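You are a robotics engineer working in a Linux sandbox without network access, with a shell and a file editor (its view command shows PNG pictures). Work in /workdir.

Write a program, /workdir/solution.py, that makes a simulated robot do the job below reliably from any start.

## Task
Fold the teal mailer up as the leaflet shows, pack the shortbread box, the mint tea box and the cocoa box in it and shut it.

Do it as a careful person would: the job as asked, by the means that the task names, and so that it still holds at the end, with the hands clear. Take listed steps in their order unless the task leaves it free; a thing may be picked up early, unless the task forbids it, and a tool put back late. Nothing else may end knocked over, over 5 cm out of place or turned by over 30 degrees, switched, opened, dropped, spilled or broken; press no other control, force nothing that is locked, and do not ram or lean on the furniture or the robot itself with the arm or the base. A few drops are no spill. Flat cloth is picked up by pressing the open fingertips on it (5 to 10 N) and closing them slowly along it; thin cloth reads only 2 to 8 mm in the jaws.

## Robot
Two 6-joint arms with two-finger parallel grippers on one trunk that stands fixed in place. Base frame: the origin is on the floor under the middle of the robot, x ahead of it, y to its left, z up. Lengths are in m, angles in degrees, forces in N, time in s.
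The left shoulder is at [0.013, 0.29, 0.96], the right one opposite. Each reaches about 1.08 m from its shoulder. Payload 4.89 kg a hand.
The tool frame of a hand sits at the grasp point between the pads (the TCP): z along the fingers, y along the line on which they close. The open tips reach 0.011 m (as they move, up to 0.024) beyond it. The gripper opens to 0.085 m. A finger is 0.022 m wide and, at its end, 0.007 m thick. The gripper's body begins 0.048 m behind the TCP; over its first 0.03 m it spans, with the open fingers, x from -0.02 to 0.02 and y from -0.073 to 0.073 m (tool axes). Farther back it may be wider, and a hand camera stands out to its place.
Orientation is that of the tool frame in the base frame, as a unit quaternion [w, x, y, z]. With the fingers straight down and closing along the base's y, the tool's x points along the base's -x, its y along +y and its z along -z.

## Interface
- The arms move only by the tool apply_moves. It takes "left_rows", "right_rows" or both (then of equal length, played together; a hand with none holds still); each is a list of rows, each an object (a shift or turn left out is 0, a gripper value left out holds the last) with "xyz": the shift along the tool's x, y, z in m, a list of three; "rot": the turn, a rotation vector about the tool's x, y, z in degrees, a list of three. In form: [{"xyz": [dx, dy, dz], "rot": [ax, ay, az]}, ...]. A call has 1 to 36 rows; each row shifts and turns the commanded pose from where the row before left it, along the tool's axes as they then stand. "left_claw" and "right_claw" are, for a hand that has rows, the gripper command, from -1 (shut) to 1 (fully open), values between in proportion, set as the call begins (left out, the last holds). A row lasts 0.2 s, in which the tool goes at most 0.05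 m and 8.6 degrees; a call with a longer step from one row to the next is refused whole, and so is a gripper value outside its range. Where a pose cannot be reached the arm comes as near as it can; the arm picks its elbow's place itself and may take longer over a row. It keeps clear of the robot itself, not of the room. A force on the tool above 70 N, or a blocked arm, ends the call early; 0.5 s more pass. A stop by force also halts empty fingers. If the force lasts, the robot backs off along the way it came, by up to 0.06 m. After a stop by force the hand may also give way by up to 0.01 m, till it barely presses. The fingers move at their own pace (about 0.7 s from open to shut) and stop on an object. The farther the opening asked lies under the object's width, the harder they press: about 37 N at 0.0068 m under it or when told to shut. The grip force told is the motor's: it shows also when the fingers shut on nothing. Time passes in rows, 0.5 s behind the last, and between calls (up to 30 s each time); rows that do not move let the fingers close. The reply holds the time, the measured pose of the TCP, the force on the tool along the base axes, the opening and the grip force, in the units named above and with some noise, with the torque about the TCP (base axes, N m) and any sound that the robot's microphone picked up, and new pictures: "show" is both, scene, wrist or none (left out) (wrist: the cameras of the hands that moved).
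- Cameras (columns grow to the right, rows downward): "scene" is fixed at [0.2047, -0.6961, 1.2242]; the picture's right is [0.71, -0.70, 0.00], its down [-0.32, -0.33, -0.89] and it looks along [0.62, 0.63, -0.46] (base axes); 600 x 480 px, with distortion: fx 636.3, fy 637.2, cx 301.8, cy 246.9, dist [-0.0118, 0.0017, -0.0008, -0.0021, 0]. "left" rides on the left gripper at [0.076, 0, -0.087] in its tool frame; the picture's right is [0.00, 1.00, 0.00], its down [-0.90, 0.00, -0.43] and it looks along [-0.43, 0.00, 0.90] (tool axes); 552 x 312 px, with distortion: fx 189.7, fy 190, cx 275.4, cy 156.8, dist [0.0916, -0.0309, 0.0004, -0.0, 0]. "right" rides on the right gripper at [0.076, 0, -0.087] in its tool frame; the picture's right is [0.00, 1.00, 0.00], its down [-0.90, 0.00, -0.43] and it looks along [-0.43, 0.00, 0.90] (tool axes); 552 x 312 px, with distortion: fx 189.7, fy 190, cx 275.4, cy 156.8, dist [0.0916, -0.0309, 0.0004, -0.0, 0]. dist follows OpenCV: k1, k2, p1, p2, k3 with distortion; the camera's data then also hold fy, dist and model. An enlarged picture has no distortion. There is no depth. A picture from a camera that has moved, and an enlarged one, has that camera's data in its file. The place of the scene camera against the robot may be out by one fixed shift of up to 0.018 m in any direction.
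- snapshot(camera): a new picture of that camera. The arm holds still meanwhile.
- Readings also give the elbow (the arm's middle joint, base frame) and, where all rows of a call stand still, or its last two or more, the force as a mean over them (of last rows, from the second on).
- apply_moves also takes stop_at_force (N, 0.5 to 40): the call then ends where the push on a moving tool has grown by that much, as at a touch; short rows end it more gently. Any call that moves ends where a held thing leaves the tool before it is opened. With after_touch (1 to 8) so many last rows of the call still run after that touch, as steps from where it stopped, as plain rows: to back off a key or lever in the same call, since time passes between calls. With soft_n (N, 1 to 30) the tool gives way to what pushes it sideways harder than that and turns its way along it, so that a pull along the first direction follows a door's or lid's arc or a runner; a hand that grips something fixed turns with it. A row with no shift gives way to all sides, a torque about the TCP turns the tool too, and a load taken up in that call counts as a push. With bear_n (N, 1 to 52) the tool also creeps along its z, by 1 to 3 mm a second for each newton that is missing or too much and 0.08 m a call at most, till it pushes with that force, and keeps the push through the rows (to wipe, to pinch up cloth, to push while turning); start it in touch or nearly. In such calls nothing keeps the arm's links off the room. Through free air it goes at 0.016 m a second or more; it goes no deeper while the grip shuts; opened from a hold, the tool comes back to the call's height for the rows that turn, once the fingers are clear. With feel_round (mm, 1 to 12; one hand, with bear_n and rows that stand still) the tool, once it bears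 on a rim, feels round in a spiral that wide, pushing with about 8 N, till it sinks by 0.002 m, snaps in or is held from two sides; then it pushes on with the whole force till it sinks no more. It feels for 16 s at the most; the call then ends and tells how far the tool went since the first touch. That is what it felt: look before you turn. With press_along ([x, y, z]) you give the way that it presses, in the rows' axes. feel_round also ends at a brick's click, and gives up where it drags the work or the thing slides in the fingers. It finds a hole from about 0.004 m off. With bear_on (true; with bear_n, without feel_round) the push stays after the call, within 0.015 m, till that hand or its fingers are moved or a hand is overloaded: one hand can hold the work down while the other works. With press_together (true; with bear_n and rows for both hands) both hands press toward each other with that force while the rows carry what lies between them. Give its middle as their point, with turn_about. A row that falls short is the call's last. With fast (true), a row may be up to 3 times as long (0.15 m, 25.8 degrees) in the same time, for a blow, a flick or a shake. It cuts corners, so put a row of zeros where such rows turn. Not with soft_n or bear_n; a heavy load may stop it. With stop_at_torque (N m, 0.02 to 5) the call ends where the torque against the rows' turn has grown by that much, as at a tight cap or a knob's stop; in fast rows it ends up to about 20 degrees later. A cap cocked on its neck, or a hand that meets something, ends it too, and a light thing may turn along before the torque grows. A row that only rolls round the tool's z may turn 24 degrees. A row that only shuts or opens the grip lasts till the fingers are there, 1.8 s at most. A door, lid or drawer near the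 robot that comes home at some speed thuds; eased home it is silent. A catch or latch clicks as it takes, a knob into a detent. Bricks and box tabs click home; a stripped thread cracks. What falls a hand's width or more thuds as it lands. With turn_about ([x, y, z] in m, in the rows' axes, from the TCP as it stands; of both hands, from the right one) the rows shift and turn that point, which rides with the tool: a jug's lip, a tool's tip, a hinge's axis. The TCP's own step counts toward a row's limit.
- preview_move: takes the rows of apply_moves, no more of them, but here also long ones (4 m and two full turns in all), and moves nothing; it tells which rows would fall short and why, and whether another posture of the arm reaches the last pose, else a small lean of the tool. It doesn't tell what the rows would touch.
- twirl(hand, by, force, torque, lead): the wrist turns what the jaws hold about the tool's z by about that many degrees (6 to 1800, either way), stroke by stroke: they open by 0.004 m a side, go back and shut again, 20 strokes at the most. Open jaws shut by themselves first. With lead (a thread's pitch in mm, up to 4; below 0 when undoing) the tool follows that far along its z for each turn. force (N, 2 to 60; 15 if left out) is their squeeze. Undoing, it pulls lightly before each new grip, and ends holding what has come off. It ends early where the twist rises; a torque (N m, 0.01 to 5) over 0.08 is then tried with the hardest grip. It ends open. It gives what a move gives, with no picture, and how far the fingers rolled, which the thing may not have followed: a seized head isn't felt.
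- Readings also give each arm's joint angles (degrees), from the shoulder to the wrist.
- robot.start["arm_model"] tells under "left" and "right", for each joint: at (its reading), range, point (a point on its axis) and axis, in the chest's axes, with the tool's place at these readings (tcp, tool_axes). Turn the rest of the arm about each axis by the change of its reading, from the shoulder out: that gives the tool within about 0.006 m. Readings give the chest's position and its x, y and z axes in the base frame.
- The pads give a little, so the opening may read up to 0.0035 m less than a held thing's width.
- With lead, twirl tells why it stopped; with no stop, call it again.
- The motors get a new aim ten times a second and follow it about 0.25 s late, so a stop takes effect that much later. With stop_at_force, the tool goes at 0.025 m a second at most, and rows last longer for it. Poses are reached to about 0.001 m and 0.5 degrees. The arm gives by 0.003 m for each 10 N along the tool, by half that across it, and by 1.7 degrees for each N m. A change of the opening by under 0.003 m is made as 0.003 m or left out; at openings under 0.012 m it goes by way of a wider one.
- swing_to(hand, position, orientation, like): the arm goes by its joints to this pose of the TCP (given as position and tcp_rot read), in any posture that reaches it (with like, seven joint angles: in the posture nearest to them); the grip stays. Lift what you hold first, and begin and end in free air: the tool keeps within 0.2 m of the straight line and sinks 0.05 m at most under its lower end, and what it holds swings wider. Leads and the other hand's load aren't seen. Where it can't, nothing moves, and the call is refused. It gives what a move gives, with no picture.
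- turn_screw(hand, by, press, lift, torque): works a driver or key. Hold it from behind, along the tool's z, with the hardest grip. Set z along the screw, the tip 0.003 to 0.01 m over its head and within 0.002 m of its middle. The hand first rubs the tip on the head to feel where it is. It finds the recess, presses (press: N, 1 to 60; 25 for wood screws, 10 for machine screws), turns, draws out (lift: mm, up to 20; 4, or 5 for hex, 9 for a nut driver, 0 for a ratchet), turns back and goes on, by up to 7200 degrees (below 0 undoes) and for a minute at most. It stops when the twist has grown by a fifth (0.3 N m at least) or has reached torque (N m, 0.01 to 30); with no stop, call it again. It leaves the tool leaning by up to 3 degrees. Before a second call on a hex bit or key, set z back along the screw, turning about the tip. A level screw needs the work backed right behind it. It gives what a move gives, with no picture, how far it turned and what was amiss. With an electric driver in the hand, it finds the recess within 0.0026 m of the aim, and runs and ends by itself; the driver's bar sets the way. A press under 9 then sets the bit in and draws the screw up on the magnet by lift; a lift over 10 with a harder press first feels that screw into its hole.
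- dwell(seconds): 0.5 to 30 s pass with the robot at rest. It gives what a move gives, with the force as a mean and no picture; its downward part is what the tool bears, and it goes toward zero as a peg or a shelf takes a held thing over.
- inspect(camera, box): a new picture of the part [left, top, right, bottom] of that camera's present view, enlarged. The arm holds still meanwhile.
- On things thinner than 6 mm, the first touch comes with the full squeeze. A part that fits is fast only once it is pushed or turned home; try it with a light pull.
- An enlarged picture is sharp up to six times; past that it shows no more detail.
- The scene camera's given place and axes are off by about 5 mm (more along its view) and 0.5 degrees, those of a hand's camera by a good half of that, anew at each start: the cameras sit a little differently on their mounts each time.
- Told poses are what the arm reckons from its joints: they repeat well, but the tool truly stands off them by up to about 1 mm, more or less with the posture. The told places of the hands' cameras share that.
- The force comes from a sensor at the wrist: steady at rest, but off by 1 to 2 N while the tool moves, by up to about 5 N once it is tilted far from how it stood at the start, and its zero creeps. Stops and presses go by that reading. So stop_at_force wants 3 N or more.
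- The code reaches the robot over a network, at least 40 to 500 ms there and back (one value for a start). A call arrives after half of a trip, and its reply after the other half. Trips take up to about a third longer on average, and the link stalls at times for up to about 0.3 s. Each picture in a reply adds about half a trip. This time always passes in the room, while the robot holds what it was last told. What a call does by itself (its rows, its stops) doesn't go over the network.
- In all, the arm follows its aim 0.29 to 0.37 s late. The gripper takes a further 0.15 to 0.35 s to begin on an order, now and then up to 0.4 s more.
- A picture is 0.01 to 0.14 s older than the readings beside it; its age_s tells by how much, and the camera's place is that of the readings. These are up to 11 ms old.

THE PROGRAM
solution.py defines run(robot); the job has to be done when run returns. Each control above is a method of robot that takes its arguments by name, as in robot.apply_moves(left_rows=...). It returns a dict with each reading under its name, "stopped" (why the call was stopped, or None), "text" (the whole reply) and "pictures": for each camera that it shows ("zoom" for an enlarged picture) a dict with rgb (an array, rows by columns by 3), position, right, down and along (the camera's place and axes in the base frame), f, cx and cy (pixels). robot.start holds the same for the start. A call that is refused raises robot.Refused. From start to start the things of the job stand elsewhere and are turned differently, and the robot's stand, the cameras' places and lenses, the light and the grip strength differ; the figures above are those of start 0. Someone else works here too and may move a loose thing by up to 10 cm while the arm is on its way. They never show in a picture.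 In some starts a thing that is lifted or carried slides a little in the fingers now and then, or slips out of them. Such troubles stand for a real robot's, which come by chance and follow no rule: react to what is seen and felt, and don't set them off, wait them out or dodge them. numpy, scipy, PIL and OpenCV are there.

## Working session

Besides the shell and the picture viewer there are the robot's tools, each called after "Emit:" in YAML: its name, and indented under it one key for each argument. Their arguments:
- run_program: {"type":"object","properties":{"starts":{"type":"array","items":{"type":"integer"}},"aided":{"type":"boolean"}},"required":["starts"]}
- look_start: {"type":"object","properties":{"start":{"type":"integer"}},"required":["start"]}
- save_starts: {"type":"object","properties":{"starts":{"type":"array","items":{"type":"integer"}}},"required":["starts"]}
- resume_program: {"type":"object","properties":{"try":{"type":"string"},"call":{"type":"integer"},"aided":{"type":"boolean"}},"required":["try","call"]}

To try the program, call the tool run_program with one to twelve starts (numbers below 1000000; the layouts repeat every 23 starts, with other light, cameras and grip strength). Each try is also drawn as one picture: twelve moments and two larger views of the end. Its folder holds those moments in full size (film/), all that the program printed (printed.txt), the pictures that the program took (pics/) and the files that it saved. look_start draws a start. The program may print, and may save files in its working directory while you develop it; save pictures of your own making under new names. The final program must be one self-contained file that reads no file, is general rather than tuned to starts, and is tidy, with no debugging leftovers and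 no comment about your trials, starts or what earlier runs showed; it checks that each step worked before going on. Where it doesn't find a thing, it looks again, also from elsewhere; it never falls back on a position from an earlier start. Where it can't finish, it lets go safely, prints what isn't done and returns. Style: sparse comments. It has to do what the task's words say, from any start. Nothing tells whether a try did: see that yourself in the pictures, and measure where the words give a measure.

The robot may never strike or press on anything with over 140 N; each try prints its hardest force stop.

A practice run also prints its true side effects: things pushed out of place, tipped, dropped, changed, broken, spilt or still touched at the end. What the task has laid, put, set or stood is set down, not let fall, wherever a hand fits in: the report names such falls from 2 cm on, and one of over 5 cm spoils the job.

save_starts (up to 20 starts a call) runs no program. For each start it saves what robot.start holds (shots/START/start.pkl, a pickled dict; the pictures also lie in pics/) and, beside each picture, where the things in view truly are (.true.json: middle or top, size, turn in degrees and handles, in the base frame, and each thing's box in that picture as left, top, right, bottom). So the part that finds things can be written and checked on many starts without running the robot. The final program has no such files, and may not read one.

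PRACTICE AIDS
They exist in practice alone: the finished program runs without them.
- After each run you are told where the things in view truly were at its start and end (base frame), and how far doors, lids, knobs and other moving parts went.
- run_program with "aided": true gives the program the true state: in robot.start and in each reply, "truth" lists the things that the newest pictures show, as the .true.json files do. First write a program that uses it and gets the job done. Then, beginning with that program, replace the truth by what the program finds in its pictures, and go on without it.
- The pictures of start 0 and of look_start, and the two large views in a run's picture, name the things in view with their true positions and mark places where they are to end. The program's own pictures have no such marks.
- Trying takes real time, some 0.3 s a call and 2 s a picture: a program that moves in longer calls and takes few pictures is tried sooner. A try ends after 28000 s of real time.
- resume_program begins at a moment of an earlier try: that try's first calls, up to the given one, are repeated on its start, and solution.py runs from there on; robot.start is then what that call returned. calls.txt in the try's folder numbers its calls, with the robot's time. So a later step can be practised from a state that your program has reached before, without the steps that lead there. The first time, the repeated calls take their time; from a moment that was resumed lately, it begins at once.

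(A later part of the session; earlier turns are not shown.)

```bash
cd /workdir; cat dev/shut.py dev/job.py
```

```text
    # ------------------------------------------------------------ lid

    def wing(self, side, lean, gap=15.0):
        """The front finger swings the wing round from behind; the jaws then press it against the lid."""
        lid = pose((0, WALL_Y, LID_Z), turn(-X, lean))

        def jaws(x, y, width=48.0):
            return lid @ hand((x, y, 50), 68, 180, camera=180, width=width, corner=(0, FRONT * width / 2))

        def pusher(angle):
            return jaws(WING_X + 42 * cos(angle) + 3 * sin(angle), 9 * cos(angle) - 46 * sin(angle))

        start = shifted(pusher(0), dy=20, dz=-6)
        self.go(side, [shifted(start, dx=60, dy=-60, dz=80), shifted(start, dx=50, dz=10), start], 48)
        self.go(side, [pusher(a) for a in arc(0, 90)], step=8)
        self.note('wing 90')
        self.go(side, [jaws(66, -40), jaws(50, -30)], step=8)
        self.note('wing in')
        if self.arms.width(side) < 51:  # wider: the wing is caught edge-on and must not be squeezed
            self.go(side, [jaws(48, 1.5 - gap, gap)], gap, step=4)
            self.arms.dwell(5)
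        self.note('wing over')
        self.arms.grip(side, 68)
        self.go(side, [jaws(50, -57, 68)], step=8)
        self.go(side, [jaws(130, -57, 68), shifted(jaws(150, -57, 68), dy=-50, dz=50), STANDBY], step=25)
        self.note('wing')

    def tuck_flap(self, side, lean, back=38, by=100):
        """The half-open jaws, as a fork, lean the lid back and twist the flap over."""
        def fork(lean, angle=0.0, twist=0.0, width=18.0, offset=7.0):
            hinge = pose((0, WALL_Y, LID_Z), turn(-X, lean)) @ pose((0, 0, LID_LENGTH), turn(X, angle))
            edge = pose((0, 1.5 + offset, 52), turn(X, twist))
            return hinge @ edge @ hand((40, 0, -20), 45, 180, camera=180, width=width, corner=(0, -FRONT * width / 2))

        def pusher(lean):
            return hand((40, WALL_Y + 146 * sin(lean), LID_Z + 146 * cos(lean)), 45, 165, camera=165, width=60, corner=(0, FRONT * 30))

        start = fork(lean, width=60, offset=28)
        self.go(side, [withdrawn(start, 60), start], 60, step=25)
        self.go(side, [pusher(a) for a in arc(lean, back + 8)], step=10)
        self.arms.dwell(2)
        self.note('leaned')
        lean = 22
        self.go(side, [fork(lean, width=60, offset=20)], step=10)
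        self.go(side, [fork(lean)], 18, rest=3)
        self.note('flap forked')
        self.go(side, [fork(np.interp(a, [0, 80], [lean, back]), a, np.interp(a, [50, 100], [27, 12]), offset=0) for a in arc(0, by)], step=5)
        self.arms.dwell(1)
        self.note('flap over')
        self.go(side, [fork(np.interp(a, [55, by], [20, back]), a, offset=np.interp(a, [55, 80], [7, 0])) for a in arc(by, 55)], step=6)
        self.arms.grip(side, 45)
        self.go(side, [withdrawn(fork(20, 55), 60), STANDBY])
        self.note('flap')

    def hold_tray(self, side):
        self.hold(side, hand((30, -28, CARD), 15, 90, width=20, corner=(11, 0)), 20)

    def hold_rim(self, side, force=25):
        self.hold(side, hand((95.5, -15, 62), 20, 180, camera=0, width=20), 20, force)

    def shut(self, side, opening, x=15.0):
        """Swings the lid down until the wings are in, then steers the flap in with one finger on it and one on the lid."""
        def on_lid(opening, along):
            return np.array([x, WALL_Y - along * cos(opening) + 1.5 * sin(opening), LID_Z + along * sin(opening) + 1.5 * cos(opening)])

        def pusher(opening):
            return hand(on_lid(opening, 98), np.interp(opening, [65, 100], [0, 40]), 180, camera=0, width=width, corner=(0, -FRONT * (width / 2 + 7)))

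        def straddle(opening, flap, reach=45.0):
            along = LID_LENGTH + 1.5 * np.tan(np.radians(flap / 2)) + reach * cos(flap) - np.sqrt(width ** 2 - (reach * sin(flap)) ** 2)
            return presser(opening, along, np.degrees(np.arcsin(reach * sin(flap) / width)) - opening)

        def presser(opening, along, tilt):
            return hand(on_lid(opening, along), tilt, 90, camera=0, width=width, corner=(0, FRONT * width / 2))

        width = 64.0
        if opening > 68:
            start = shifted(pusher(opening), dy=18)
            self.go(side, [shifted(start, dx=150, dy=-90, dz=70), shifted(start, dx=110, dz=40), start], width)
            self.go(side, [pusher(a) for a in arc(opening, 42)], step=10, rest=2)
            self.note('lid 42')
            self.go(side, [pusher(a) for a in arc(42, 68)] + [shifted(pusher(68), dy=10, dz=45)], step=15)
        self.go(side, [withdrawn(straddle(62, 56), 30)], width)
        self.note('lid off')
        self.go(side, [straddle(62, 56), straddle(52, 56), straddle(44, 60), straddle(37, 75), straddle(33, 90), straddle(32, 100), straddle(32, 110)], step=5)
        self.note('wedged')
        self.go(side, [straddle(28, 110), straddle(24, 109, 42), straddle(18, 106, 31)], step=3)
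        self.note('entered')
        self.go(side, [presser(13, 62, 3), presser(8, 64, -2), presser(0, 64, -8)], step=4)
        self.note('down')
        self.arms.dwell(3)
        self.go(side, [presser(20, 64, -8), shifted(presser(20, 64, -8), dz=40)], step=8)
        self.note('released')

    def press_lid(self, side):
        T = hand((15, -42, RIM_Z), camera=0)
        self.go(side, [shifted(T, dz=75), shifted(T, dz=45)], SHUT)
        self.arms.move({side: self.placed(side, [shifted(T, dz=-3)])}, step=5, rest=2, stop_at_force=14)
        self.note('pressed')
        self.arms.dwell(4)
        self.note('pressed')


# ---------------------------------------------------------------- the job

class Job:
    def __init__(self, robot):
        self.arms = Arms(robot)
        self.eyes = Eyes(self.arms)
        self.folder = Folder(self.arms, self.eyes)
        self.porter = Porter(self.arms, self.eyes, self.folder)

    def angle(self, crease):
        return self.eyes.mailer.angle(crease)

    def attempt(self, action, *args):
        try:
            action(*args)
        except Failed as problem:
            self.eyes.note('PROBLEM', problem)
            self.folder.back_off()

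    def square_up(self):
        """Keeps the front of the tray overhanging the table, so that the fingers can get under it."""
        for _ in range(4):
            ends = apply(np.linalg.inv(self.eyes.station) @ self.eyes.mailer.frame, [(-175, 0, 0), (175, 0, 0)])
            if ends[:, 1].max() < 7:
                return
            self.attempt(self.folder.pull_forward, self.eyes.station @ pose((ends[:, 0].mean(), min(ends[:, 1].mean() - 4, 0), 0)))
            self.eyes.locate()
        raise Failed("the mailer could not be kept at the table's edge")

    def make(self, what, action, goals, also=None, at_edge=False):
        """Repeats the action until the creases are seen at their goals, given as (angle, tolerance)."""
        for _ in range(3):
            if at_edge:
                self.square_up()
            self.attempt(action)
            for crease, angle in {**(also or {}), **{crease: goal[0] for crease, goal in goals.items()}}.items():
                self.eyes.mailer.expect(crease, angle)
            self.eyes.locate(goals)
            if all(abs(self.angle(crease) - angle) <= tolerance for crease, (angle, tolerance) in goals.items()):
                return
            self.eyes.note('MISSED', what)
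        raise Failed(f'{what} did not stay folded')

    def walls(self):
        fold = self.folder

        def front():
            fold.front_wall()
            fold.let_go(LEFT)

        fold.both([STANDBY], [STANDBY])
        self.make('the back wall', fold.back_wall, {'back': (89, 12)}, {'lid': -10, **{('ear', side, BACK): -37 for side in NAME}})
        self.make('the front wall', front, {'front': (91, 12)}, {('ear', side, FRONT): -40 for side in NAME})

    def ears(self, side):
        fold = self.folder

        def action():
            fold.hold_floor(-side)
            for end in (FRONT, BACK):
                if self.angle(('ear', side, end)) < 78:
                    fold.ear(side, end)
            fold.go(side, [STANDBY])
            fold.let_go(-side)

        self.make(f'the {NAME[side]} ears', action, {('ear', side, end): (94, 16) for end in (FRONT, BACK)},
                  {'front': self.angle('front') - 5, 'back': self.angle('back') - 9})

    def straighten(self):
        fold = self.folder

        def action():
            fold.hold_floor(RIGHT, 40)
            for end in (BACK, FRONT):
                fold.straighten(LEFT, end)
            fold.go(LEFT, [STANDBY])
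            fold.let_go(RIGHT)

        self.make('the upright walls', action, {'back': (86, 6)}, {'front': 90, 'lid': -4})

    def side_wall(self, side):
        fold = self.folder

        def roll():
            if self.angle(('outer', side)) < 25:
                fold.crease_wall(side)
            else:
                fold.hold_floor(-side, 40)
            fold.roll_side(side)
            fold.let_go(side, 30)
            fold.seat(side)
            fold.let_go(side)
            fold.let_go(-side, 30)

        self.make(f'the top of the {NAME[side]} wall', lambda: fold.crease_top(side), {('top', side): (65, 20)}, at_edge=True)
        self.make(f'the {NAME[side]} wall', roll, {('outer', side): (90, 8), ('top', side): (95, 25)},
                  {('inner', side): 85, 'front': 89, 'back': 88, **{('ear', side, end): 90 for end in (FRONT, BACK)}}, at_edge=True)

    def lid_flaps(self):
        fold = self.folder

        def held(side, step):
            fold.hold_tray(-side)
            step(side, self.eyes.mailer.lean())
            fold.let_go(-side)

        fold.push_back(RIGHT)
        self.eyes.locate()
        self.make('the tuck flap', lambda: held(RIGHT, fold.tuck_flap), {'flap': (47, 18)}, {'lid': -20})
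        for side in NAME:
            self.make(f'the {NAME[side]} wing', lambda: held(side, fold.wing), {('wing', side): (96, 12)})

    def pack(self):
        name = next(iter(SLOTS))
        for _ in range(10):
            self.porter.pack(name)
            name = self.porter.waiting()
            if name is None:
                return
        raise Failed(f'the {name} box could not be packed')

    def shut(self):
        fold = self.folder

        def action():
            if opening > 22:
                fold.hold_rim(LEFT)
                fold.shut(RIGHT, opening)
                fold.let_go(LEFT)
            fold.press_lid(RIGHT)
            fold.let_go(RIGHT)

        for _ in range(4):
            opening = 90 + self.eyes.mailer.lean()
            self.attempt(action)
            self.eyes.mailer.expect('lid', 178 - self.angle('back'))
            self.eyes.mailer.expect('flap', 91)
            self.eyes.measure_lid(self.eyes.locate(['lid', 'flap']))
            fold.both([STANDBY], [STANDBY])
            if 90 + self.eyes.mailer.lean() < 4 and abs(self.angle('flap') - 91) < 16:
                return
        raise Failed('the lid did not stay shut')

    def steps(self):
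        return [('find the mailer and the boxes', self.eyes.survey),
                ("bring the flat mailer to the table's edge", self.porter.slide_blank),
                ('raise the back and front walls', self.walls),
                ('fold the ears in', lambda: [self.ears(side) for side in (RIGHT, LEFT)] + [self.straighten()]),
                ('roll the side walls over', lambda: [self.side_wall(side) for side in (LEFT, RIGHT)]),
                ('fold the flaps of the lid', self.lid_flaps),
                ('pack the three boxes', self.pack),
                ('shut the lid', self.shut)]


def run(robot):
    job = Job(robot)
    steps = job.steps()
    try:
        while steps:
            steps[0][1]()
            del steps[0]
        print('The mailer is folded, packed and shut.')
    except (Failed, robot.Refused) as problem:
        print(f'Stopped: {problem}. Not done:', '; '.join(what for what, _ in steps))
        with suppress(Failed, robot.Refused):
            job.folder.back_off()
```

```bash
cd /workdir; cat dev/eyes.py dev/fold.py
```

```text
# ---------------------------------------------------------------- looking around

MIDDLE_Y = -40.0
TABLE_EDGE_Y = -34.0
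HAND_CAMERA = np.array([76.0, 0, -87])


def gaze(eye, target):
    """Tool pose with the hand camera at eye and the target in clear view above the fingers."""
    dx, dy, dz = np.subtract(target, eye)
    heading = np.degrees(np.arctan2(dy, dx))
    R = hand(eye, np.degrees(np.arctan2(np.hypot(dx, dy), -dz)) - 17, heading, heading + 180)[:3, :3]
    return pose(eye - R @ HAND_CAMERA, R)


STANDBY = hand((230, -90, 170))
WATCH = [gaze((210, -170, 300), (0, 30, 40)), gaze((260, -90, 400), (0, 40, 40))]
PROFILE = gaze((270, -50, 72), (0, -20, 62))


class Eyes:
    """Keeps track of the mailer, the boxes and the free table."""

    def __init__(self, arms):
        self.arms = arms
        self.mounts = {side: np.zeros(6) for side in NAME}
        self.mailer, self.boxes = None, {}

    def glance(self, side):
        return View(self.arms.robot.snapshot(camera=NAME[side])['pictures'][NAME[side]], self.mounts[side], self.arms.width(side))

    def look(self, paths):
        self.arms.go(paths, dict.fromkeys(paths, OPEN), rest=2)
        return [self.glance(side) for side in paths]

    def overview(self, sides, attempt=0):
        out = 240 + 45 * attempt
        return [view for x, z in ((610, 320), (780, 280))
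                for view in self.look({side: [hand((x, MIDDLE_Y - side * out, TABLE_Z + z), 12, 0, camera=180)] for side in sides})]

    def survey(self):
        """Finds the blank and the table's edge. The blank's known outline also calibrates the two cameras."""
        for attempt in range(3):
            views = self.overview(NAME, attempt)
            self.mailer = find_blank(views)
            if self.mailer is None:
                continue
            x, y, _ = np.clip(apply(self.mailer.frame, (0, 50, 0)), (730, -160, 0), (770, 60, 0))
            views += self.look({side: [hand((x, y - side * 170, TABLE_Z + 210), camera=-90 * side)] for side in NAME})
            fit(self.mailer, views)
            quality, edge = fit(self.mailer, views, list(self.mounts.values())), find_table_edge(views)
            self.note('survey', quality, edge)
            if quality > 0.85 and edge is not None:
                break
        else:
            raise Failed('the flat mailer or the edge of the table was not found')
        yaw = -90 - np.degrees(np.arctan(edge[0]))
        self.station = flat_pose(np.polyval(edge, MIDDLE_Y), MIDDLE_Y, yaw, TABLE_Z) @ pose((0, -TABLE_EDGE_Y, 0))
        self.map_room(views)
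        for name in BOXES:
            self.find(name, views)

    def map_room(self, views):
        """Maps the distance to the leaflet and the table's far and side edges. Walls may stand close, so the arms keep to the table."""
        wood = np.max([view.overhead(view.mask['wood']) for view in views], 0) > 0.7
        table = GRID[0, wood.sum(0) > 30, 1]
        self.arms.y_range = (table.min() - 100, table.max() + 65)
        blank = filled(wood.shape, [cell_of(face)[:, ::-1] for face in self.mailer.faces(Z)]) > 0
        near = GRID[..., 0] < self.station[0, 3]
        blocked = cv2.morphologyEx((~wood & ~blank & ~near).astype(np.uint8), cv2.MORPH_OPEN, np.ones((15, 15), np.uint8))
        self.room_map = cv2.distanceTransform(1 - blocked, cv2.DIST_L2, 5) * CELL

    def room(self, points):
        return lookup(self.room_map, cell_of(np.atleast_2d(points))[:, ::-1])

    def find(self, name, views=()):
        for attempt in range(-1 if views else 0, 3):
            views = views if attempt < 0 else self.overview(NAME, attempt)
            near = densest(views, name, 25, 48)
            if near is not None and self.mailer.surrounds(*near):
                box = find_box(name, self.peek((30, -30), -30 - 10 * attempt), level=CARD)
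            else:
                box = find_box(name, views, BOXES[name])
            if box is not None:
                self.boxes[name] = box
                self.note(name)
                return box
        raise Failed(f'the {name} box was not found')

    def peek(self, across=(0,), y=-20):
        """Looks down into the tray."""
        rest = {side: [self.mailer.frame @ mirrored(STANDBY, side)] for side in NAME}
        self.arms.go(rest)
        views = [view for x in across for view in self.look({RIGHT: [self.mailer.frame @ hand((x, y, 135), width=OPEN)]})]
        self.arms.go(rest)
        return views

    def locate(self, doubtful=()):
        """Measures the mailer's place and crease angles. The doubtful creases may be far from what is expected."""
        expected = self.mailer.values.copy()
        for T in WATCH:
            views = self.look({side: [self.station @ mirrored(T, side)] for side in NAME})
            for span, turned in ((0, 0), (140, 32), (300, 32 if self.mailer.creases else 180)):
                self.mailer.values = expected.copy()
                if span:
                    search(self.mailer, views, np.arange(-turned, turned + 1, 4), span)
                fit(self.mailer, views, reaches=(12, 7, 4))
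                try_angles(self.mailer, views, doubtful)
                quality = fit(self.mailer, views)
                self.note('locate', quality)
                if quality > 0.7:
                    return views
        raise Failed('the mailer was not found where and how it should be')

    def measure_lid(self, views):
        """A gap under the lid hardly shows from above, so this adds a level view from each side."""
        views += self.look({side: [self.mailer.frame @ mirrored(PROFILE, side)] for side in NAME})
        try_angles(self.mailer, views, ['lid'])
        quality = fit(self.mailer, views)
        self.note('locate', quality)

# ---------------------------------------------------------------- folding



def arc(start, end, step=12):
    return np.linspace(start, end, int(np.ceil(abs(end - start) / step)) + 1)


class Folder:
    def __init__(self, arms, eyes):
        self.arms, self.eyes = arms, eyes

    def placed(self, side, path):
        return [self.eyes.mailer.frame @ mirrored(T, side) for T in path]

    def go(self, side, path, width=None, **options):
        self.arms.go({side: self.placed(side, path)}, None if width is None else {side: width}, **options)

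    def both(self, right, left, widths=None, **options):
        self.arms.go({RIGHT: self.placed(RIGHT, right), LEFT: self.placed(LEFT, left)}, widths, **options)

    def hold(self, side, T, width, force=30, via=()):
        self.go(side, [*(via or [shifted(T, dz=70)]), shifted(T, dz=6)], width)
        self.go(side, [shifted(T, dz=-2)], step=4)
        self.arms.bear(side, force)

    def back_wall(self, over=169):
        """Pressing the overhanging front down tips the lid up, so that a finger fits under it and swings the wall over."""
        def holder(y, z, tilt=60):
            return hand((0, y, z), tilt, 90, width=OPEN, corner=(11, 0))

        def lifter(angle, x=62.0, radius=190.0):
            heading, tilt = np.interp(angle, [20, 80], [178, 225]), np.interp(angle, [15, 110], [60, 45])
            return hand((x, WALL_Y + radius * cos(angle), 1.5 + radius * sin(angle)), tilt, heading, camera=heading + np.interp(angle, [40, 80], [90, 0]))

        self.both([shifted(lifter(4, 130), dz=70), lifter(4, 130)], [holder(-85, 70, 35), holder(-85, 8, 35)], {RIGHT: SHUT, LEFT: OPEN})
        self.go(LEFT, [holder(-85, -11, 35)], step=5)
        self.note('seesaw')
        self.go(RIGHT, [lifter(4)], step=20)
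        self.go(LEFT, [holder(-85, 14, 35), holder(-45, 22, 45), holder(-18, 22), holder(-18, 1)], step=10)
        self.arms.bear(LEFT, 35)
        self.note('held')
        self.go(RIGHT, [lifter(a) for a in arc(4, 30)], step=15)
        self.note('back 30')
        self.go(RIGHT, [lifter(a) for a in arc(30, 92)], step=15)
        self.note('back up')
        self.go(RIGHT, [lifter(90, 10, 48)] + [lifter(a, 10, 48) for a in arc(90, over - 7)], step=10)
        self.arms.dwell(4)
        self.note('back over')
        away = shifted(lifter(90, 10, 48), dy=45, dz=10)
        self.go(RIGHT, [lifter(a, 10, 48) for a in arc(over - 7, 90)] + [away], step=15)
        self.both([shifted(away, dx=210, dy=15, dz=30), shifted(lifter(20, 240, 105), dy=-120, dz=120), STANDBY], [holder(-30, 40), holder(-40, 80, 30)])
        self.note('back')

    def front_wall(self, over=173):
        def pusher(angle):
            radius, corner = np.interp(angle, [135, 170], [46, 41]), np.interp(angle, [100, 135], [-11, 11])
            return hand((60, -WALL_Y - radius * cos(angle), 1.5 + radius * sin(angle)), 38, 98, corner=(corner, 0))

        self.hold(LEFT, hand((30, 10, CARD), 12, 90, width=OPEN, corner=(11, 0)), OPEN, 48)
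        start = pusher(-28)
        self.go(RIGHT, [shifted(start, dy=-35, dz=110), shifted(start, dy=-35), start], SHUT)
        self.go(RIGHT, [pusher(a) for a in arc(-28, over - 4)], step=8)
        self.arms.dwell(4)
        self.note('front over')
        self.go(RIGHT, [pusher(a) for a in arc(over - 4, 66)] + [shifted(pusher(66), dy=-30, dz=70), STANDBY], step=20)
        self.note('front')

    def ear(self, side, end, over=168):
        """Swings the front (end -1) or back (end +1) ear in, pushing low so that its wall stays up."""
        def pusher(angle):
            along, behind = np.array([cos(angle), -end * sin(angle)]), np.array([sin(angle), end * cos(angle)])
            point = (EAR_X, end * (WALL_Y + 0.5)) + 40 * along + 11 * behind
            heading = 180 + end * np.interp(angle, [60, 150], [0, -15])
            return hand((*point, 11.5), 50, heading, camera=heading + 90)

        start = shifted(pusher(0), dx=-8, dy=end * 48, dz=3)
        self.go(side, [shifted(start, dx=70, dz=90), shifted(start, dx=70, dz=15), start], SHUT)
        self.go(side, [pusher(a) for a in arc(0, over)], step=8)
        self.arms.dwell(1.5)
        self.note('ear over')
        self.go(side, [pusher(a) for a in arc(over, 80)] + [shifted(pusher(80), dx=70, dz=80)], step=20)
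        self.note('ear')

    def straighten(self, side, end):
        """Folding the ears leans their wall outward; a push from outside, starting behind the lid, stands it up again."""
        def pusher(x, out):
            return hand((x, end * (WALL_Y + 12 + out), 30), 50, 180, camera=270)

        wide = 110 if end == BACK else 35
        self.go(side, [shifted(pusher(165, 35), dz=70), pusher(165, wide), pusher(65, wide)], SHUT)
        self.go(side, [pusher(65, 24)], step=14)
        self.note('nearly')
        self.go(side, [pusher(65, -1.5)], step=6, rest=3)
        self.note('straight')
        self.go(side, [pusher(65, (wide + 20) / 2), pusher(165, (wide + 20) / 2), shifted(pusher(165, 35), dz=70)])

    def lift(self, side, hinge, radius, top):
        """Lifts a side flap about the crease at X = hinge, where it overhangs the table."""
        def lifter(angle):
            return hand((hinge + radius * cos(angle) + 8 * sin(angle), -48, 1.5 + radius * sin(angle) - 8 * cos(angle)), 40, np.interp(angle, [70, 130], [110, 130]), corner=(-11, 0))

        start = shifted(lifter(0), dz=-14)
        self.go(side, [shifted(start, dy=-30, dz=110), shifted(start, dy=-30), shifted(start, dy=-12)], SHUT)
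        self.go(side, [start] + [lifter(a) for a in arc(0, top)], step=5)
        self.arms.dwell(2)
        self.note('lift over')
        self.go(side, [lifter(a) for a in arc(top, 15)] + [shifted(lifter(15), dy=-28), shifted(lifter(15), dx=20, dy=-28, dz=100)], step=20)
        self.note('lift')

    def crease_top(self, side):
        T = hand((-116, 0, CARD), 28, 180, camera=0, corner=(11, 0))
        self.hold(-side, T, SHUT, 45, via=[shifted(T, dx=-25, dz=90), shifted(T, dx=-25, dz=8)])
        self.lift(side, TOP_X, 24, 132)
        self.let_go(-side)

    def crease_wall(self, side):
        self.hold_floor(-side, 40)
        self.lift(side, SIDE_X, 45, 70)

    def roll_side(self, side):
        """The outer finger stands the wall up, the inner one curls the flap over it, and the jaws press the tabs home."""
        def jaws(x, z, tilt, width=50.0):
            return hand((x, 0, z), tilt, 180, width=width, corner=(0, -width / 2))

        start = jaws(205, 14, 50)
        self.go(side, [shifted(start, dx=20, dz=110), start], 50)
        self.note('under')
        self.go(side, [jaws(165, 22, 50), jaws(130, 38, 50), jaws(95, 48, 50)], step=8)
        self.note('up')
        self.go(side, [jaws(95, 48, tilt) for tilt in arc(50, 0)], step=5)
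        self.note('topped')
        for width, z in ((46, 33), (35, 28), (35, 11), (24, 11)):
            self.go(side, [jaws(95, z, 0, width)], width, step=3)
        self.note('low')
        for width in (14, 10.5):
            self.go(side, [jaws(95, 11, 0, width)], width, step=3, rest=4)
            self.note('closing')
        self.go(side, [jaws(95, 11, 0, 11)], SHUT, step=3, rest=4)
        self.note('squeezed')
        if not 6 < self.arms.width(side) < 15:
            raise Failed(f'the {NAME[side]} wall did not roll over')
        self.go(side, [jaws(95, 12, 8, 12), jaws(95, -1, 8, 12)], step=2)
        self.note('down')
        self.go(side, [jaws(95, 2, 0, 11)], step=2)
        self.arms.bear(side, 20)
        self.note('held')

    def seat(self, side):
        self.hold(side, hand((89.7, -20, 62)), SHUT, 35)
        self.note('seated')

    def pull_forward(self, goal):
        """Both fingertips, against the foot of the front wall, draw the tray forward to the goal and square it."""
        def jaws(y, z=CARD + 3):
            return hand((0, y, z), 6, 270, width=OPEN, corner=(11, 0))

        self.go(RIGHT, [jaws(-38, 120), jaws(-38, 30)], OPEN)
        self.go(RIGHT, [jaws(-38), jaws(-54)], step=8)
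        self.arms.go({RIGHT: between(self.arms.aim[RIGHT], goal @ jaws(-57.4), 4)}, rest=2)
        self.note('pulled')
        self.eyes.mailer.values[:3] = *goal[:2, 3], yaw_of(goal)
        self.go(RIGHT, [jaws(-42), jaws(-42, 120), STANDBY])

    def push_back(self, side):
        """Slides the finished tray wholly onto the table, but keeps its lid within easy reach."""
        by = np.clip(718 - self.eyes.mailer.values[0], 35, 80)
        T = hand((0, -72, 22), 25, 90, width=OPEN, corner=(-11, 0))
        self.go(side, [shifted(T, dy=-15, dz=100), T], OPEN)
        self.go(side, [shifted(T, dy=by + 12)], step=6)
        self.go(side, [shifted(T, dy=by - 5), shifted(T, dx=60, dy=-10, dz=110), STANDBY])
        self.eyes.mailer.values[:2] = apply(self.eyes.mailer.frame, (0, by, 0))[:2]

    def hold_floor(self, side, force=30):
        self.hold(side, hand((25, 0, CARD), 25, 180, camera=0, width=20, corner=(11, 0)), 20, force)

    def back_off(self):
        """Frees both hands from wherever they are, setting down any box first."""
        for side in NAME:
            if self.arms.holds(side) and self.arms.width(side) > 4:
                low = shifted(self.arms.aim[side], dz=TABLE_Z + 15 - self.arms.aim[side][2, 3])
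                if self.arms.width(side) > 35 and self.arms.reaches(side, between(self.arms.aim[side], low)):
                    self.arms.move({side: [low]}, step=4, stop_at_force=5)
                self.arms.grip(side, min(self.arms.width(side) + 20, OPEN))
            for T in (withdrawn(self.arms.aim[side], 60), shifted(self.arms.aim[side], dz=60)):
                if self.arms.reaches(side, between(self.arms.aim[side], T) + [shifted(T, dz=50)]):
                    self.arms.move({side: [T, shifted(T, dz=50)]}, step=15)
                    break

    def let_go(self, side, width=None):
        if width:
            self.arms.grip(side, width)
        self.arms.go({side: [shifted(self.arms.aim[side], dz=90), *self.placed(side, [STANDBY])]})
```

```bash
cd /workdir; cat dev/see.py; cat dev/dbg.py dev/t7.py dev/t8.py dev/t9.py; cat final.py mk.sh last.sh
```

```text
# ---------------------------------------------------------------- seeing

CELL = 4.0
GRID = np.stack(np.meshgrid(np.arange(280, 1320, CELL), np.arange(-780, 620, CELL), indexing='ij'), -1)
OPEN_FINGER = np.array([(0, 165), (270, 165), (215, 80), (135, 48), (92, 14), (56, 14), (56, 60), (70, 112), (60, 122), (0, 122)])
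MOUNT_SPREAD = np.array([3, 3, 3, 0.35, 0.35, 0.35])


def cell_of(points):
    return (np.asarray(points)[..., :2] - GRID[0, 0]) / CELL


def lookup(image, uv):
    uv = np.nan_to_num(uv, nan=-9).astype(np.float32)
    return cv2.remap(image.astype(np.float32), uv.reshape(len(uv), -1, 2), None, cv2.INTER_LINEAR).reshape(uv.shape[:-1])


def filled(size, polygons):
    image = np.zeros(size, np.uint8)
    for polygon in polygons:
        polygon = polygon[np.isfinite(polygon).all(1)]
        if len(polygon) > 2:
            cv2.fillPoly(image, [np.round(np.clip(polygon, -5000, 5000) * 16).astype(np.int32)], 1, shift=4)
    return image


class View:
    """A hand camera's picture. The mount is that camera's offset from its told pose, shared by all its pictures."""

    def __init__(self, picture, mount, width=OPEN):
        self.lens, self.mount = picture, mount
        self.told = pose(np.asarray(picture['position']) * 1000, np.column_stack([picture[axis] for axis in ('right', 'down', 'along')]))
        self.rgb = np.asarray(picture['rgb'], np.float32)
        hue, saturation, value = cv2.split(cv2.cvtColor(self.rgb / 255, cv2.COLOR_RGB2HSV))

        def hues(middle, spread, least=0.28, darkest=0.2):
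            return (np.abs(wrap(hue - middle)) < spread) & (saturation > least) & (value > darkest)

        fingers = OPEN_FINGER, OPEN_FINGER - (0.62 * (OPEN - width), 0)
        self.seen = filled(hue.shape, [finger * (side, 1) + (picture['cx'], picture['cy']) for side in NAME for finger in fingers]) == 0
        self.seen[:2] = self.seen[-2:] = self.seen[:, :2] = self.seen[:, -2:] = False
        self.mask = {'teal': hues(175, 32, darkest=0.11), 'wood': hues(36, 17), 'shortbread': hues(0, 13, 0.4),
                     'mint tea': hues(103, 38, 0.3), 'cocoa': hues(295, 42, 0.22, 0.15)}
        self.background = self.mask['wood'] | hues(175, 32, darkest=0) | (value < 0.1)
        self.greenness = self.rgb @ np.float32([-0.57, 1, -0.43]) / 50

    def camera(self):
        return self.told @ pose(self.mount[:3], turn(self.mount[3:], 1))

    def project(self, points):
        local = apply(np.linalg.inv(self.camera()), points)
        x, y = np.moveaxis(local[..., :2] / np.where(local[..., 2:] > 10, local[..., 2:], np.nan), -1, 0)
        k1, k2, p1, p2, k3 = self.lens.get('dist', np.zeros(5))
        r2 = np.minimum(x * x + y * y, 3.2)
        scale = 1 + k1 * r2 + k2 * r2 ** 2 + k3 * r2 ** 3
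        return np.stack([self.lens['cx'] + self.lens['f'] * (x * scale + 2 * p1 * x * y + p2 * (r2 + 2 * x * x)),
                         self.lens['cy'] + self.lens.get('fy', self.lens['f']) * (y * scale + 2 * p2 * x * y + p1 * (r2 + 2 * y * y))], -1)

    def overhead(self, image, height=0.0):
        """The image laid out on the grid, as if everything in it were at that height."""
        return lookup(image * self.seen, self.project(np.dstack([GRID, np.full(GRID.shape[:2], TABLE_Z + height)])))

    def detail(self):
        level = np.log(self.rgb[..., 1] + 20)
        return cv2.GaussianBlur(level, (0, 0), 1) - cv2.GaussianBlur(level, (0, 0), 6)

    def solid(self, colour):
        return self.mask[colour] if colour not in BOXES else ~self.background

    def edges(self, shape, reach):
        """Pairs outline points on the shape's silhouette with the nearby edge: indices, edge points, normals, number tried."""
        drawn = [self.project(face) for face in shape.faces(self.told[:3, 3])]
        uv = np.vstack(drawn[:shape.clear])
        tangent = np.vstack([np.roll(face, -1, 0) - np.roll(face, 1, 0) for face in drawn[:shape.clear]])
        normal = tangent[:, ::-1] * (1, -1) / (np.linalg.norm(tangent, axis=1, keepdims=True) + 1e-9)
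        body = filled(self.seen.shape, drawn)
        ahead, behind = (lookup(body, uv + normal * d) for d in (2, -2))
        normal *= np.sign(behind - ahead)[:, None]
        steps = np.arange(-reach - 2, reach + 2.1, 0.5)
        lines = uv[:, None] + normal[:, None] * steps[:, None]
        tried = np.flatnonzero((np.abs(behind - ahead) > 0.9) & (lookup(self.seen, lines).min(1) > 0.9))
        if not len(tried):
            return tried, uv[tried], normal[tried], 0
        solid = lookup(self.solid(shape.colour), lines[tried])
        level = lookup(self.greenness, lines[tried]) if shape.colour == 'teal' else solid
        drop = (level[:, 2:-6] - level[:, 6:-2]) * (solid[:, :-8] > 0.5) * (solid[:, 8:] < 0.5)
        best = np.argmax(drop / (1 + (steps[4:-4] / reach) ** 2), 1)
        near = best[:, None] + np.arange(8)
        slope = np.maximum(np.take_along_axis(level[:, :-1] - level[:, 1:], near, 1), 0) ** 2
        offset = (slope * (steps[near] + 0.25)).sum(1) / (slope.sum(1) + 1e-9)
        found = drop.max(1) > 0.2
        index = tried[found]
        return index, uv[index] + normal[index] * offset[found, None], normal[index], len(tried)


def search(shape, views, yaws, span):
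    """Moves the shape to where its shadows from the cameras cover most of its colour and least of the background."""
    evidence = [view.overhead(np.where(view.mask[shape.colour], 1.0, np.where(view.solid(shape.colour), 0.5, -0.7))) for view in views]
    border, best, start = int(span / CELL), (-np.inf,), shape.values[:3].copy()
    for yaw in yaws:
        shape.values[2], score = start[2] + yaw, 0
        for view, image in zip(views, evidence):
            eye = view.camera()[:3, 3]
            cast = [cell_of(eye + (face - eye) * (eye[2] - TABLE_Z) / np.maximum(eye[2] - face[:, 2:], 20))[:, ::-1] for face in shape.faces(eye)]
            shadow = filled(image.shape, cast) + 2 * filled(image.shape, cast[:shape.clear])
            left, top, width, height = cv2.boundingRect(shadow)
            if width:
                window = np.pad(image, border)[top:top + height + 2 * border, left:left + width + 2 * border]
                score = score + cv2.matchTemplate(window, shadow[top:top + height, left:left + width].astype(np.float32), cv2.TM_CCORR)
        if np.ndim(score) and score.max() > best[0]:
            best = (score.max(), *((np.array(np.unravel_index(score.argmax(), score.shape)) - border) * CELL), yaw)
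    shape.values[:3] = start + (best[1:] or 0)


def fit(shape, views, mounts=(), reaches=(7, 4, 2.5, 2)):
    """Fits the shape, and any camera mounts given, to the edges seen. Returns the share of its outline that matches."""
    count = len(shape.values)
    prior = np.r_[shape.values, np.zeros(6 * len(mounts))]
    spread = np.r_[20, 20, 10, np.full(count - 3, 4.0), np.tile(MOUNT_SPREAD / 3, len(mounts))]

    def errors(values):
        shape.values = values[:count].copy()
        for mount, part in zip(mounts, values[count:].reshape(-1, 6)):
            mount[:] = part
        misses = [((view.project(np.vstack(shape.faces(view.told[:3, 3]))[index]) - points) * normals).sum(1)
                  for view, (index, points, normals, _) in zip(views, pairs)]
        return np.nan_to_num(np.concatenate(misses))

    values = np.concatenate([shape.values, *mounts])
    for reach in reaches:
        pairs = [view.edges(shape, reach) for view in views]
        for _ in range(3):
            miss = errors(values)
            slopes = np.column_stack([(errors(values + step) - miss) / 0.05 for step in np.eye(len(values)) * 0.05])
            weighted = slopes.T / (1 + (miss / (reach / 3)) ** 2) ** 2
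            values = values - np.linalg.solve(weighted @ slopes + np.diag(spread ** -2), weighted @ miss + (values - prior) / spread ** 2)
        miss = errors(values)
    return (np.abs(miss) < 1.2).sum() / max(sum(pair[3] for pair in pairs), 30)


def mismatch(mailer, views):
    """Counts the teal pixels well outside the mailer's silhouette and the background pixels well inside it."""
    total, margin = 0, np.ones((5, 5), np.uint8)
    for view in views:
        body = filled(view.seen.shape, [view.project(face) for face in mailer.faces(view.told[:3, 3])])
        total += np.count_nonzero(view.seen & np.where(view.mask['teal'], cv2.dilate(body, margin) == 0, cv2.erode(body, margin) > 0))
    return total


def try_angles(mailer, views, creases):
    """Sets each crease to another angle where that explains the pictures clearly better."""
    for crease in 2 * list(creases):
        scores = {mailer.angle(crease): mismatch(mailer, views) - 50}
        for angle in np.arange(-44.0, 125, 8):
            mailer.expect(crease, angle)
            scores.setdefault(angle, mismatch(mailer, views))
        mailer.expect(crease, min(scores, key=scores.get))


def densest(views, colour, height, size):
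    """Where most of a colour is seen within a square of that size, or None."""
    window = (int(size / CELL),) * 2
    amount, seen = (cv2.blur(sum(view.overhead(image(view), height) for view in views), window) for image in (lambda v: v.mask[colour], lambda v: 1.0))
    share = amount / np.maximum(seen, 1)
    return GRID[np.unravel_index(share.argmax(), share.shape)] if share.max() > 0.12 else None


def find_blank(views):
    middle = densest(views, 'teal', CARD, 240)
    if middle is None:
        return None
    mailer = Mailer(*middle, 0)
    search(mailer, views, np.arange(-180, 180, 4), 160)
    return mailer


def find_box(name, views, likely=None, near=None, level=0.0):
    """Tries the box on each of its faces, beginning with the likely one (given as length, width, height)."""
    middle = densest(views, name, 25, 48) if near is None else near
    if middle is None:
        return None
    length, width, height = BOXES[name]
    best, found = 0.45, None
    for size in sorted(((length, width, height), (length, height, width), (width, height, length)), key=lambda size: size != likely):
        box = Box(name, size, *middle, level=level)
        search(box, views, np.arange(0, 180, 10), 48)
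        quality = fit(box, views, reaches=(8, 5, 3, 2)) - 0.1 * (size != likely)
        box.quality = quality
        if quality > best:
            best, found = quality, box
        if likely and best > 0.75:
            break
    return found


def top_of(box):
    return apply(box.frame, np.mgrid[-0.4:0.41:0.025, -0.35:0.36:0.035, 1:2].reshape(3, -1).T * box.size)


def shown(box, views):
    """The share of the box's colour where its top should be, in the best of the views."""
    return max(lookup(view.mask[box.colour], view.project(top_of(box))).mean() for view in views)


def slippage(box, T, before, after):
    """How far the print on a box has slid in the tool's axes since it was gripped at T, or None where it no longer matches."""
    top, shifts = top_of(box), np.mgrid[-9:9.1:0.5, 0:1, -2:24.1:0.5].reshape(3, -1).T
    then = lookup(before.detail(), before.project(top[None]))
    now = lookup(after.detail(), before.project(top + (shifts @ T[:3, :3].T)[:, None]))
    match = 1 - cdist(now, then, 'correlation')[:, 0]
    slippage.match = match.max()
    return shifts[match.argmax()] if match.max() > 0.55 else None


def find_table_edge(views):
    """Returns the near edge as the line x = slope * y + offset."""
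    points = []
    for view in views:
        wood, other = view.overhead(view.mask['wood']), view.overhead(~view.mask['wood'] & ~view.mask['teal'])
        for column in np.flatnonzero(np.abs(GRID[0, :, 1] + 50) < 400):
            row = np.argmax(cv2.blur(wood[:, column], (1, 5), anchor=(0, 0)) > 0.9)
            if row > 8 and other[row - 6:row - 3, column].min() > 0.9 and GRID[row, 0, 0] < view.told[0, 3] + 30:
                points.append((GRID[0, column, 1], GRID[row, 0, 0] + CELL * (2.5 - wood[row - 3:row + 3, column].sum())))
    if len(points) < 40:
        return None
    y, x = np.transpose(points)
    return least_squares(lambda line: np.polyval(line, y) - x, [0, np.median(x)], loss='cauchy').x

import pickle
_log = open('log.txt', 'w')
TR = {}
def log(*a):
    _log.write(' '.join(str(x) for x in a) + '\n'); _log.flush()
def truth(reply):
    for t in reply.get('truth') or []: TR[t['name'].replace('teal mailer ', '')] = t
def true_frame():
    m = TR['teal mailer']; return flat_pose(m['centre'][0] * 1000, m['centre'][1] * 1000, m['yaw'], 740)
SHORT = lambda n: ''.join(w[0] for w in n.split())
LOOK = False; HIDE = []
def note(self, tag):
    a = self.arms; sur = 'OPT' in globals()
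    extra = [l for l in a.reply['text'].split('\n') if l and not l.startswith(('time_s', 'left_', 'right_', 'chest', 'left joints', 'right joints'))]
    if sur: truth(a.reply)
    elif LOOK:
        for t in TR.values(): t['old'] = 1
        truth(a.robot.snapshot(camera='scene'))
    if not LOOK:
        R = self.eyes.mailer.frame[:3, :3].T
        return log(f"{a.reply['time_s']:6.1f} . {tag:11s}", 'L', (R @ a.force(LEFT)).round(), round(a.width(LEFT)), 'R', (R @ a.force(RIGHT)).round(), round(a.width(RIGHT)), *extra)
    D = np.linalg.inv(self.eyes.mailer.frame) @ true_frame() if 'teal mailer' in TR else np.eye(4)
    R = self.eyes.mailer.frame[:3, :3].T
    log(f"{a.reply['time_s']:6.1f} {tag:11s}", 'off', D[:2, 3].round(), round(yaw_of(D), 1), 'tilt', TR.get('teal mailer', {}).get('tilt'), '|', *[f"{SHORT(k)}={t['now']:.0f}" for k, t in sorted(TR.items()) if abs(t.get('now', 0)) > 1.5 and 'old' not in t and (LOOK or tag == 'TRUE') and not (HIDE and SHORT(k) in HIDE)],
        '| L', (R @ a.force(LEFT)).round(), round(a.width(LEFT)), 'R', (R @ a.force(RIGHT)).round(), round(a.width(RIGHT)), *extra, a.robot.touched() if sur else '')
Folder.note = note

def aided_drag(a, goal, side=RIGHT):
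    G = hand((0, 30, CARD), width=OPEN)
    for it in range(6):
        M = true_frame(); d = apart(M, goal); log('drag', M[:2, 3], yaw_of(M))
        if d[0] < 2.5 and d[1] < 1.5: break
        aim = blend(M, goal, 1.2)
        a.go({side: [shifted(M @ G, dz=30), shifted(M @ G, dz=2)]}, {side: OPEN})
        a.go({side: [shifted(M @ G, dz=-3)]}, step=2)
        a.go({side: [shifted(aim @ G, dz=-3)]}, step=20)
        a.go({side: [shifted(aim @ G, dz=30)]}, show='wrist'); truth(a.reply)

def relocate(self):
    a = self.arms
    truth(a.reply if 'OPT' in globals() else a.robot.snapshot(camera='scene'))
    self.frame = true_frame()
Folder.relocate = relocate


SHOTS = []
def keep(tag, reply):
    truth(reply)
    for name, p in reply['pictures'].items():
        SHOTS.append(dict(tag=tag, name=name, pic=p, reply={k: v for k, v in reply.items() if k not in ('pictures', 'arm_model')}, truth={k: dict(v) for k, v in TR.items()}))
    pickle.dump(SHOTS, open('shots.pkl', 'wb'))

def f1(x): return str(np.round(x, 2).tolist() if isinstance(x, (np.ndarray, float, np.floating)) else {k: round(float(v), 2) for k, v in x.items()} if isinstance(x, dict) else x)
LONG = {'front': 'front wall', 'back': 'back wall', 'lid': 'lid', 'flap': 'tuck flap', 'ear': 'ear', 'wing': 'lid wing', 'outer': 'outer wall', 'top': 'wall top', 'inner': 'inner wall'}
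def long_name(c): return LONG[c] if isinstance(c, str) else ' '.join([NAME[c[1]]] + [{-1: 'front', 1: 'back'}[e] for e in c[2:]] + [LONG[c[0]]])
SEEN = {}
def eyes_note(self, tag, *more):
    out = []
    if tag in BOXES:
        b = self.boxes[tag]; t = TR.get(tag + ' box'); out = [b.values, 'h', b.size[2], 'q', getattr(b, 'quality', None)]
        if t: out += ['err', np.r_[b.values[:2] - np.array(t['centre'][:2]) * 1e3, wrap(b.values[2] - t['yaw'], 180)].round(1)]
    if tag == 'shown':
        for n in BOXES:
            t = TR.get(n + ' box'); p = apply(np.linalg.inv(true_frame()), np.array(t['centre']) * 1e3).round().astype(int) if t else [999]
            if abs(p[0]) < 260: out += [n[0] + ('?' if 'old' in t else ''), p, f"y{round(wrap(t['yaw'] - TR['teal mailer']['yaw'] - 90, 180))}", f"t{t.get('tilt')}"]
    if tag in ('survey', 'locate'):
        m = self.mailer; t = TR.get('teal mailer'); out = [m.values[:3].round(1)]
        if t: out += ['err', np.r_[m.values[:2] - np.array(t['centre'][:2]) * 1e3, wrap(m.values[2] - t['yaw'])].round(1)]
        for c in m.creases:
            t = TR.get(long_name(c), {'old': 1}); now = (m.angle(c), t.get('now', 0) if 'old' not in t else SEEN.get(c, (0, 0))[1])
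            if c not in SEEN or np.abs(np.subtract(now, SEEN[c])).max() > 2.5 or 'old' not in t and abs(now[0] - now[1]) > 6:
                SEEN[c] = now; out += [f"{SHORT(long_name(c))}={now[0]:.0f}" + (f"/{now[1]:.0f}" if 'old' not in t else '')]
    log(f"{self.arms.reply['time_s']:6.1f} {tag:11s}", *map(f1, out), *map(f1, more))
Eyes.note = eyes_note
def eyes_glance(self, side):
    t = self.arms.reply['time_s']
    if not SHOTS or SHOTS[-1]['t'] != t:
        for v in TR.values(): v['old'] = 1
    r = self.arms.robot.snapshot(camera=NAME[side]); truth(r); w = self.arms.width(side)
    SHOTS.append(dict(name=NAME[side], pic=r['pictures'][NAME[side]], t=t, mount=self.mounts[side], truth={k: dict(v) for k, v in TR.items()}, peek=w < 80, T=self.arms.measured(side), w=w,
        mailer=self.mailer and (self.mailer.values.copy(), list(self.mailer.creases))))
    return View(r['pictures'][NAME[side]], self.mounts[side], w)
Eyes.glance = eyes_glance
def save(): pickle.dump(SHOTS, open('shots.pkl', 'wb'))

STAGES = [[('back', 89), ('lid', -11)], [('front', 90)], [(('ear', RIGHT, d), 93) for d in NAME], [(('ear', LEFT, d), 93) for d in NAME], [],
    [('front', 90), ('back', 90), *[((c, s), 90) for c in ('outer', 'top', 'inner') for s in NAME], *[(('ear', s, d), 90) for s in NAME for d in NAME]], [('flap', 55), (('wing', RIGHT), 95)], [(('wing', LEFT), 95)]]
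def resume(robot, stage):
    """Eyes as they would be after so many stages, from the truth and the calibration of the earlier try."""
    if 'left_position' not in robot.start: robot.start = robot.dwell(seconds=0.5)
    a = Arms(robot); e = Eyes(a)
    for c in ('scene',): truth(robot.snapshot(camera=c))
    t = TR.setdefault('teal mailer', CAL.get('mailer')); e.mailer = Mailer(t['centre'][0] * 1e3, t['centre'][1] * 1e3, t['yaw'])
    for c, v in sum(STAGES[:stage], []): e.mailer.expect(c, v)
    e.station = flat_pose(CAL['edge'] - TABLE_EDGE_Y, MIDDLE_Y, -90, TABLE_Z); a.y_range = (-780, 530)
    for s in NAME: e.mounts[s][:] = CAL[NAME[s]]
    for n, z in BOXES.items(): e.boxes[n] = Box(n, z, *CAL[n])
    x, y = GRID[..., 0], GRID[..., 1]; bl = (x > 1030) & (y > -260) & (y < 140) | (y < -680) | (y > 465) | (x > CAL['edge'] + 700); e.room_map = cv2.distanceTransform((~bl).astype(np.uint8), cv2.DIST_L2, 5) * CELL
    return a, e, Folder(a, e), Porter(a, e, Folder(a, e))

_run = run
def run(robot):
    truth(robot.start)
    try: _run(robot)
    finally:
        if 'STUB' not in globals(): save()

def resumed(robot, stage, *more):
    a, e, f, p = resume(robot, stage); job = Job.__new__(Job); job.arms, job.eyes, job.folder, job.porter = a, e, f, p
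    for c, v in more: e.mailer.expect(c, v)
    return job
def run(robot):
    try: test(robot); log('DONE')
    except Failed as x: log('FAILED', x)
    finally: save()
def test(robot):
    job = resumed(robot, 8, ('lid', -26), ('back', 91)); e = job.eyes
    e.boxes['shortbread'].level = CARD
    name = job.porter.waiting()
    while name: job.porter.pack(name); name = job.porter.waiting()
    job.shut()
"""builds the clean solution.py from dev/"""
import re,ast
s=''.join(open(f'/workdir/dev/{f}.py').read() for f in 'core shape see eyes port fold shut job'.split())
s=s.replace("except Failed as problem:\n            self.eyes.note('PROBLEM', problem)","except Failed:")
s=''.join(l for l in s.splitlines(True) if not re.match(r'\s*(self\.(eyes\.)?note\(|box\.quality =|slippage\.match =)',l))
s=re.sub(r'\n{4,}','\n\n\n',s); s=re.sub(r'\n{3,}(    (# -|def ))',r'\n\n\1',s)
s=re.sub(r'\n{2,}(# -{10,} [a-z ]+)\n{2,}',r'\n\n\n\1\n\n',s)
ast.parse(s); assert 'note' not in s; open('/workdir/solution.py','w').write(s); print(len(s.splitlines()),'lines')
#!/bin/bash
cd /workdir; for f in "$@"; do cat dev/$f.py; done > solution.py; python3 -c "import ast;ast.parse(open('solution.py').read())"
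#!/bin/bash
# usage: last.sh [tail lines] [grep pattern]
cd /workdir; n=$(ls runs | sort -V | tail -1 | cut -c1-3); date
for d in runs/${n}_*; do echo "== $d"; grep -v '^  *[\^~]\|frozen\|robot_link\|runpy' $d/printed.txt | tail -${1:-4} | cut -c1-300; cat $(find $d -name log.txt) | grep -E "${2:-.}" | cut -c1-330; done
```

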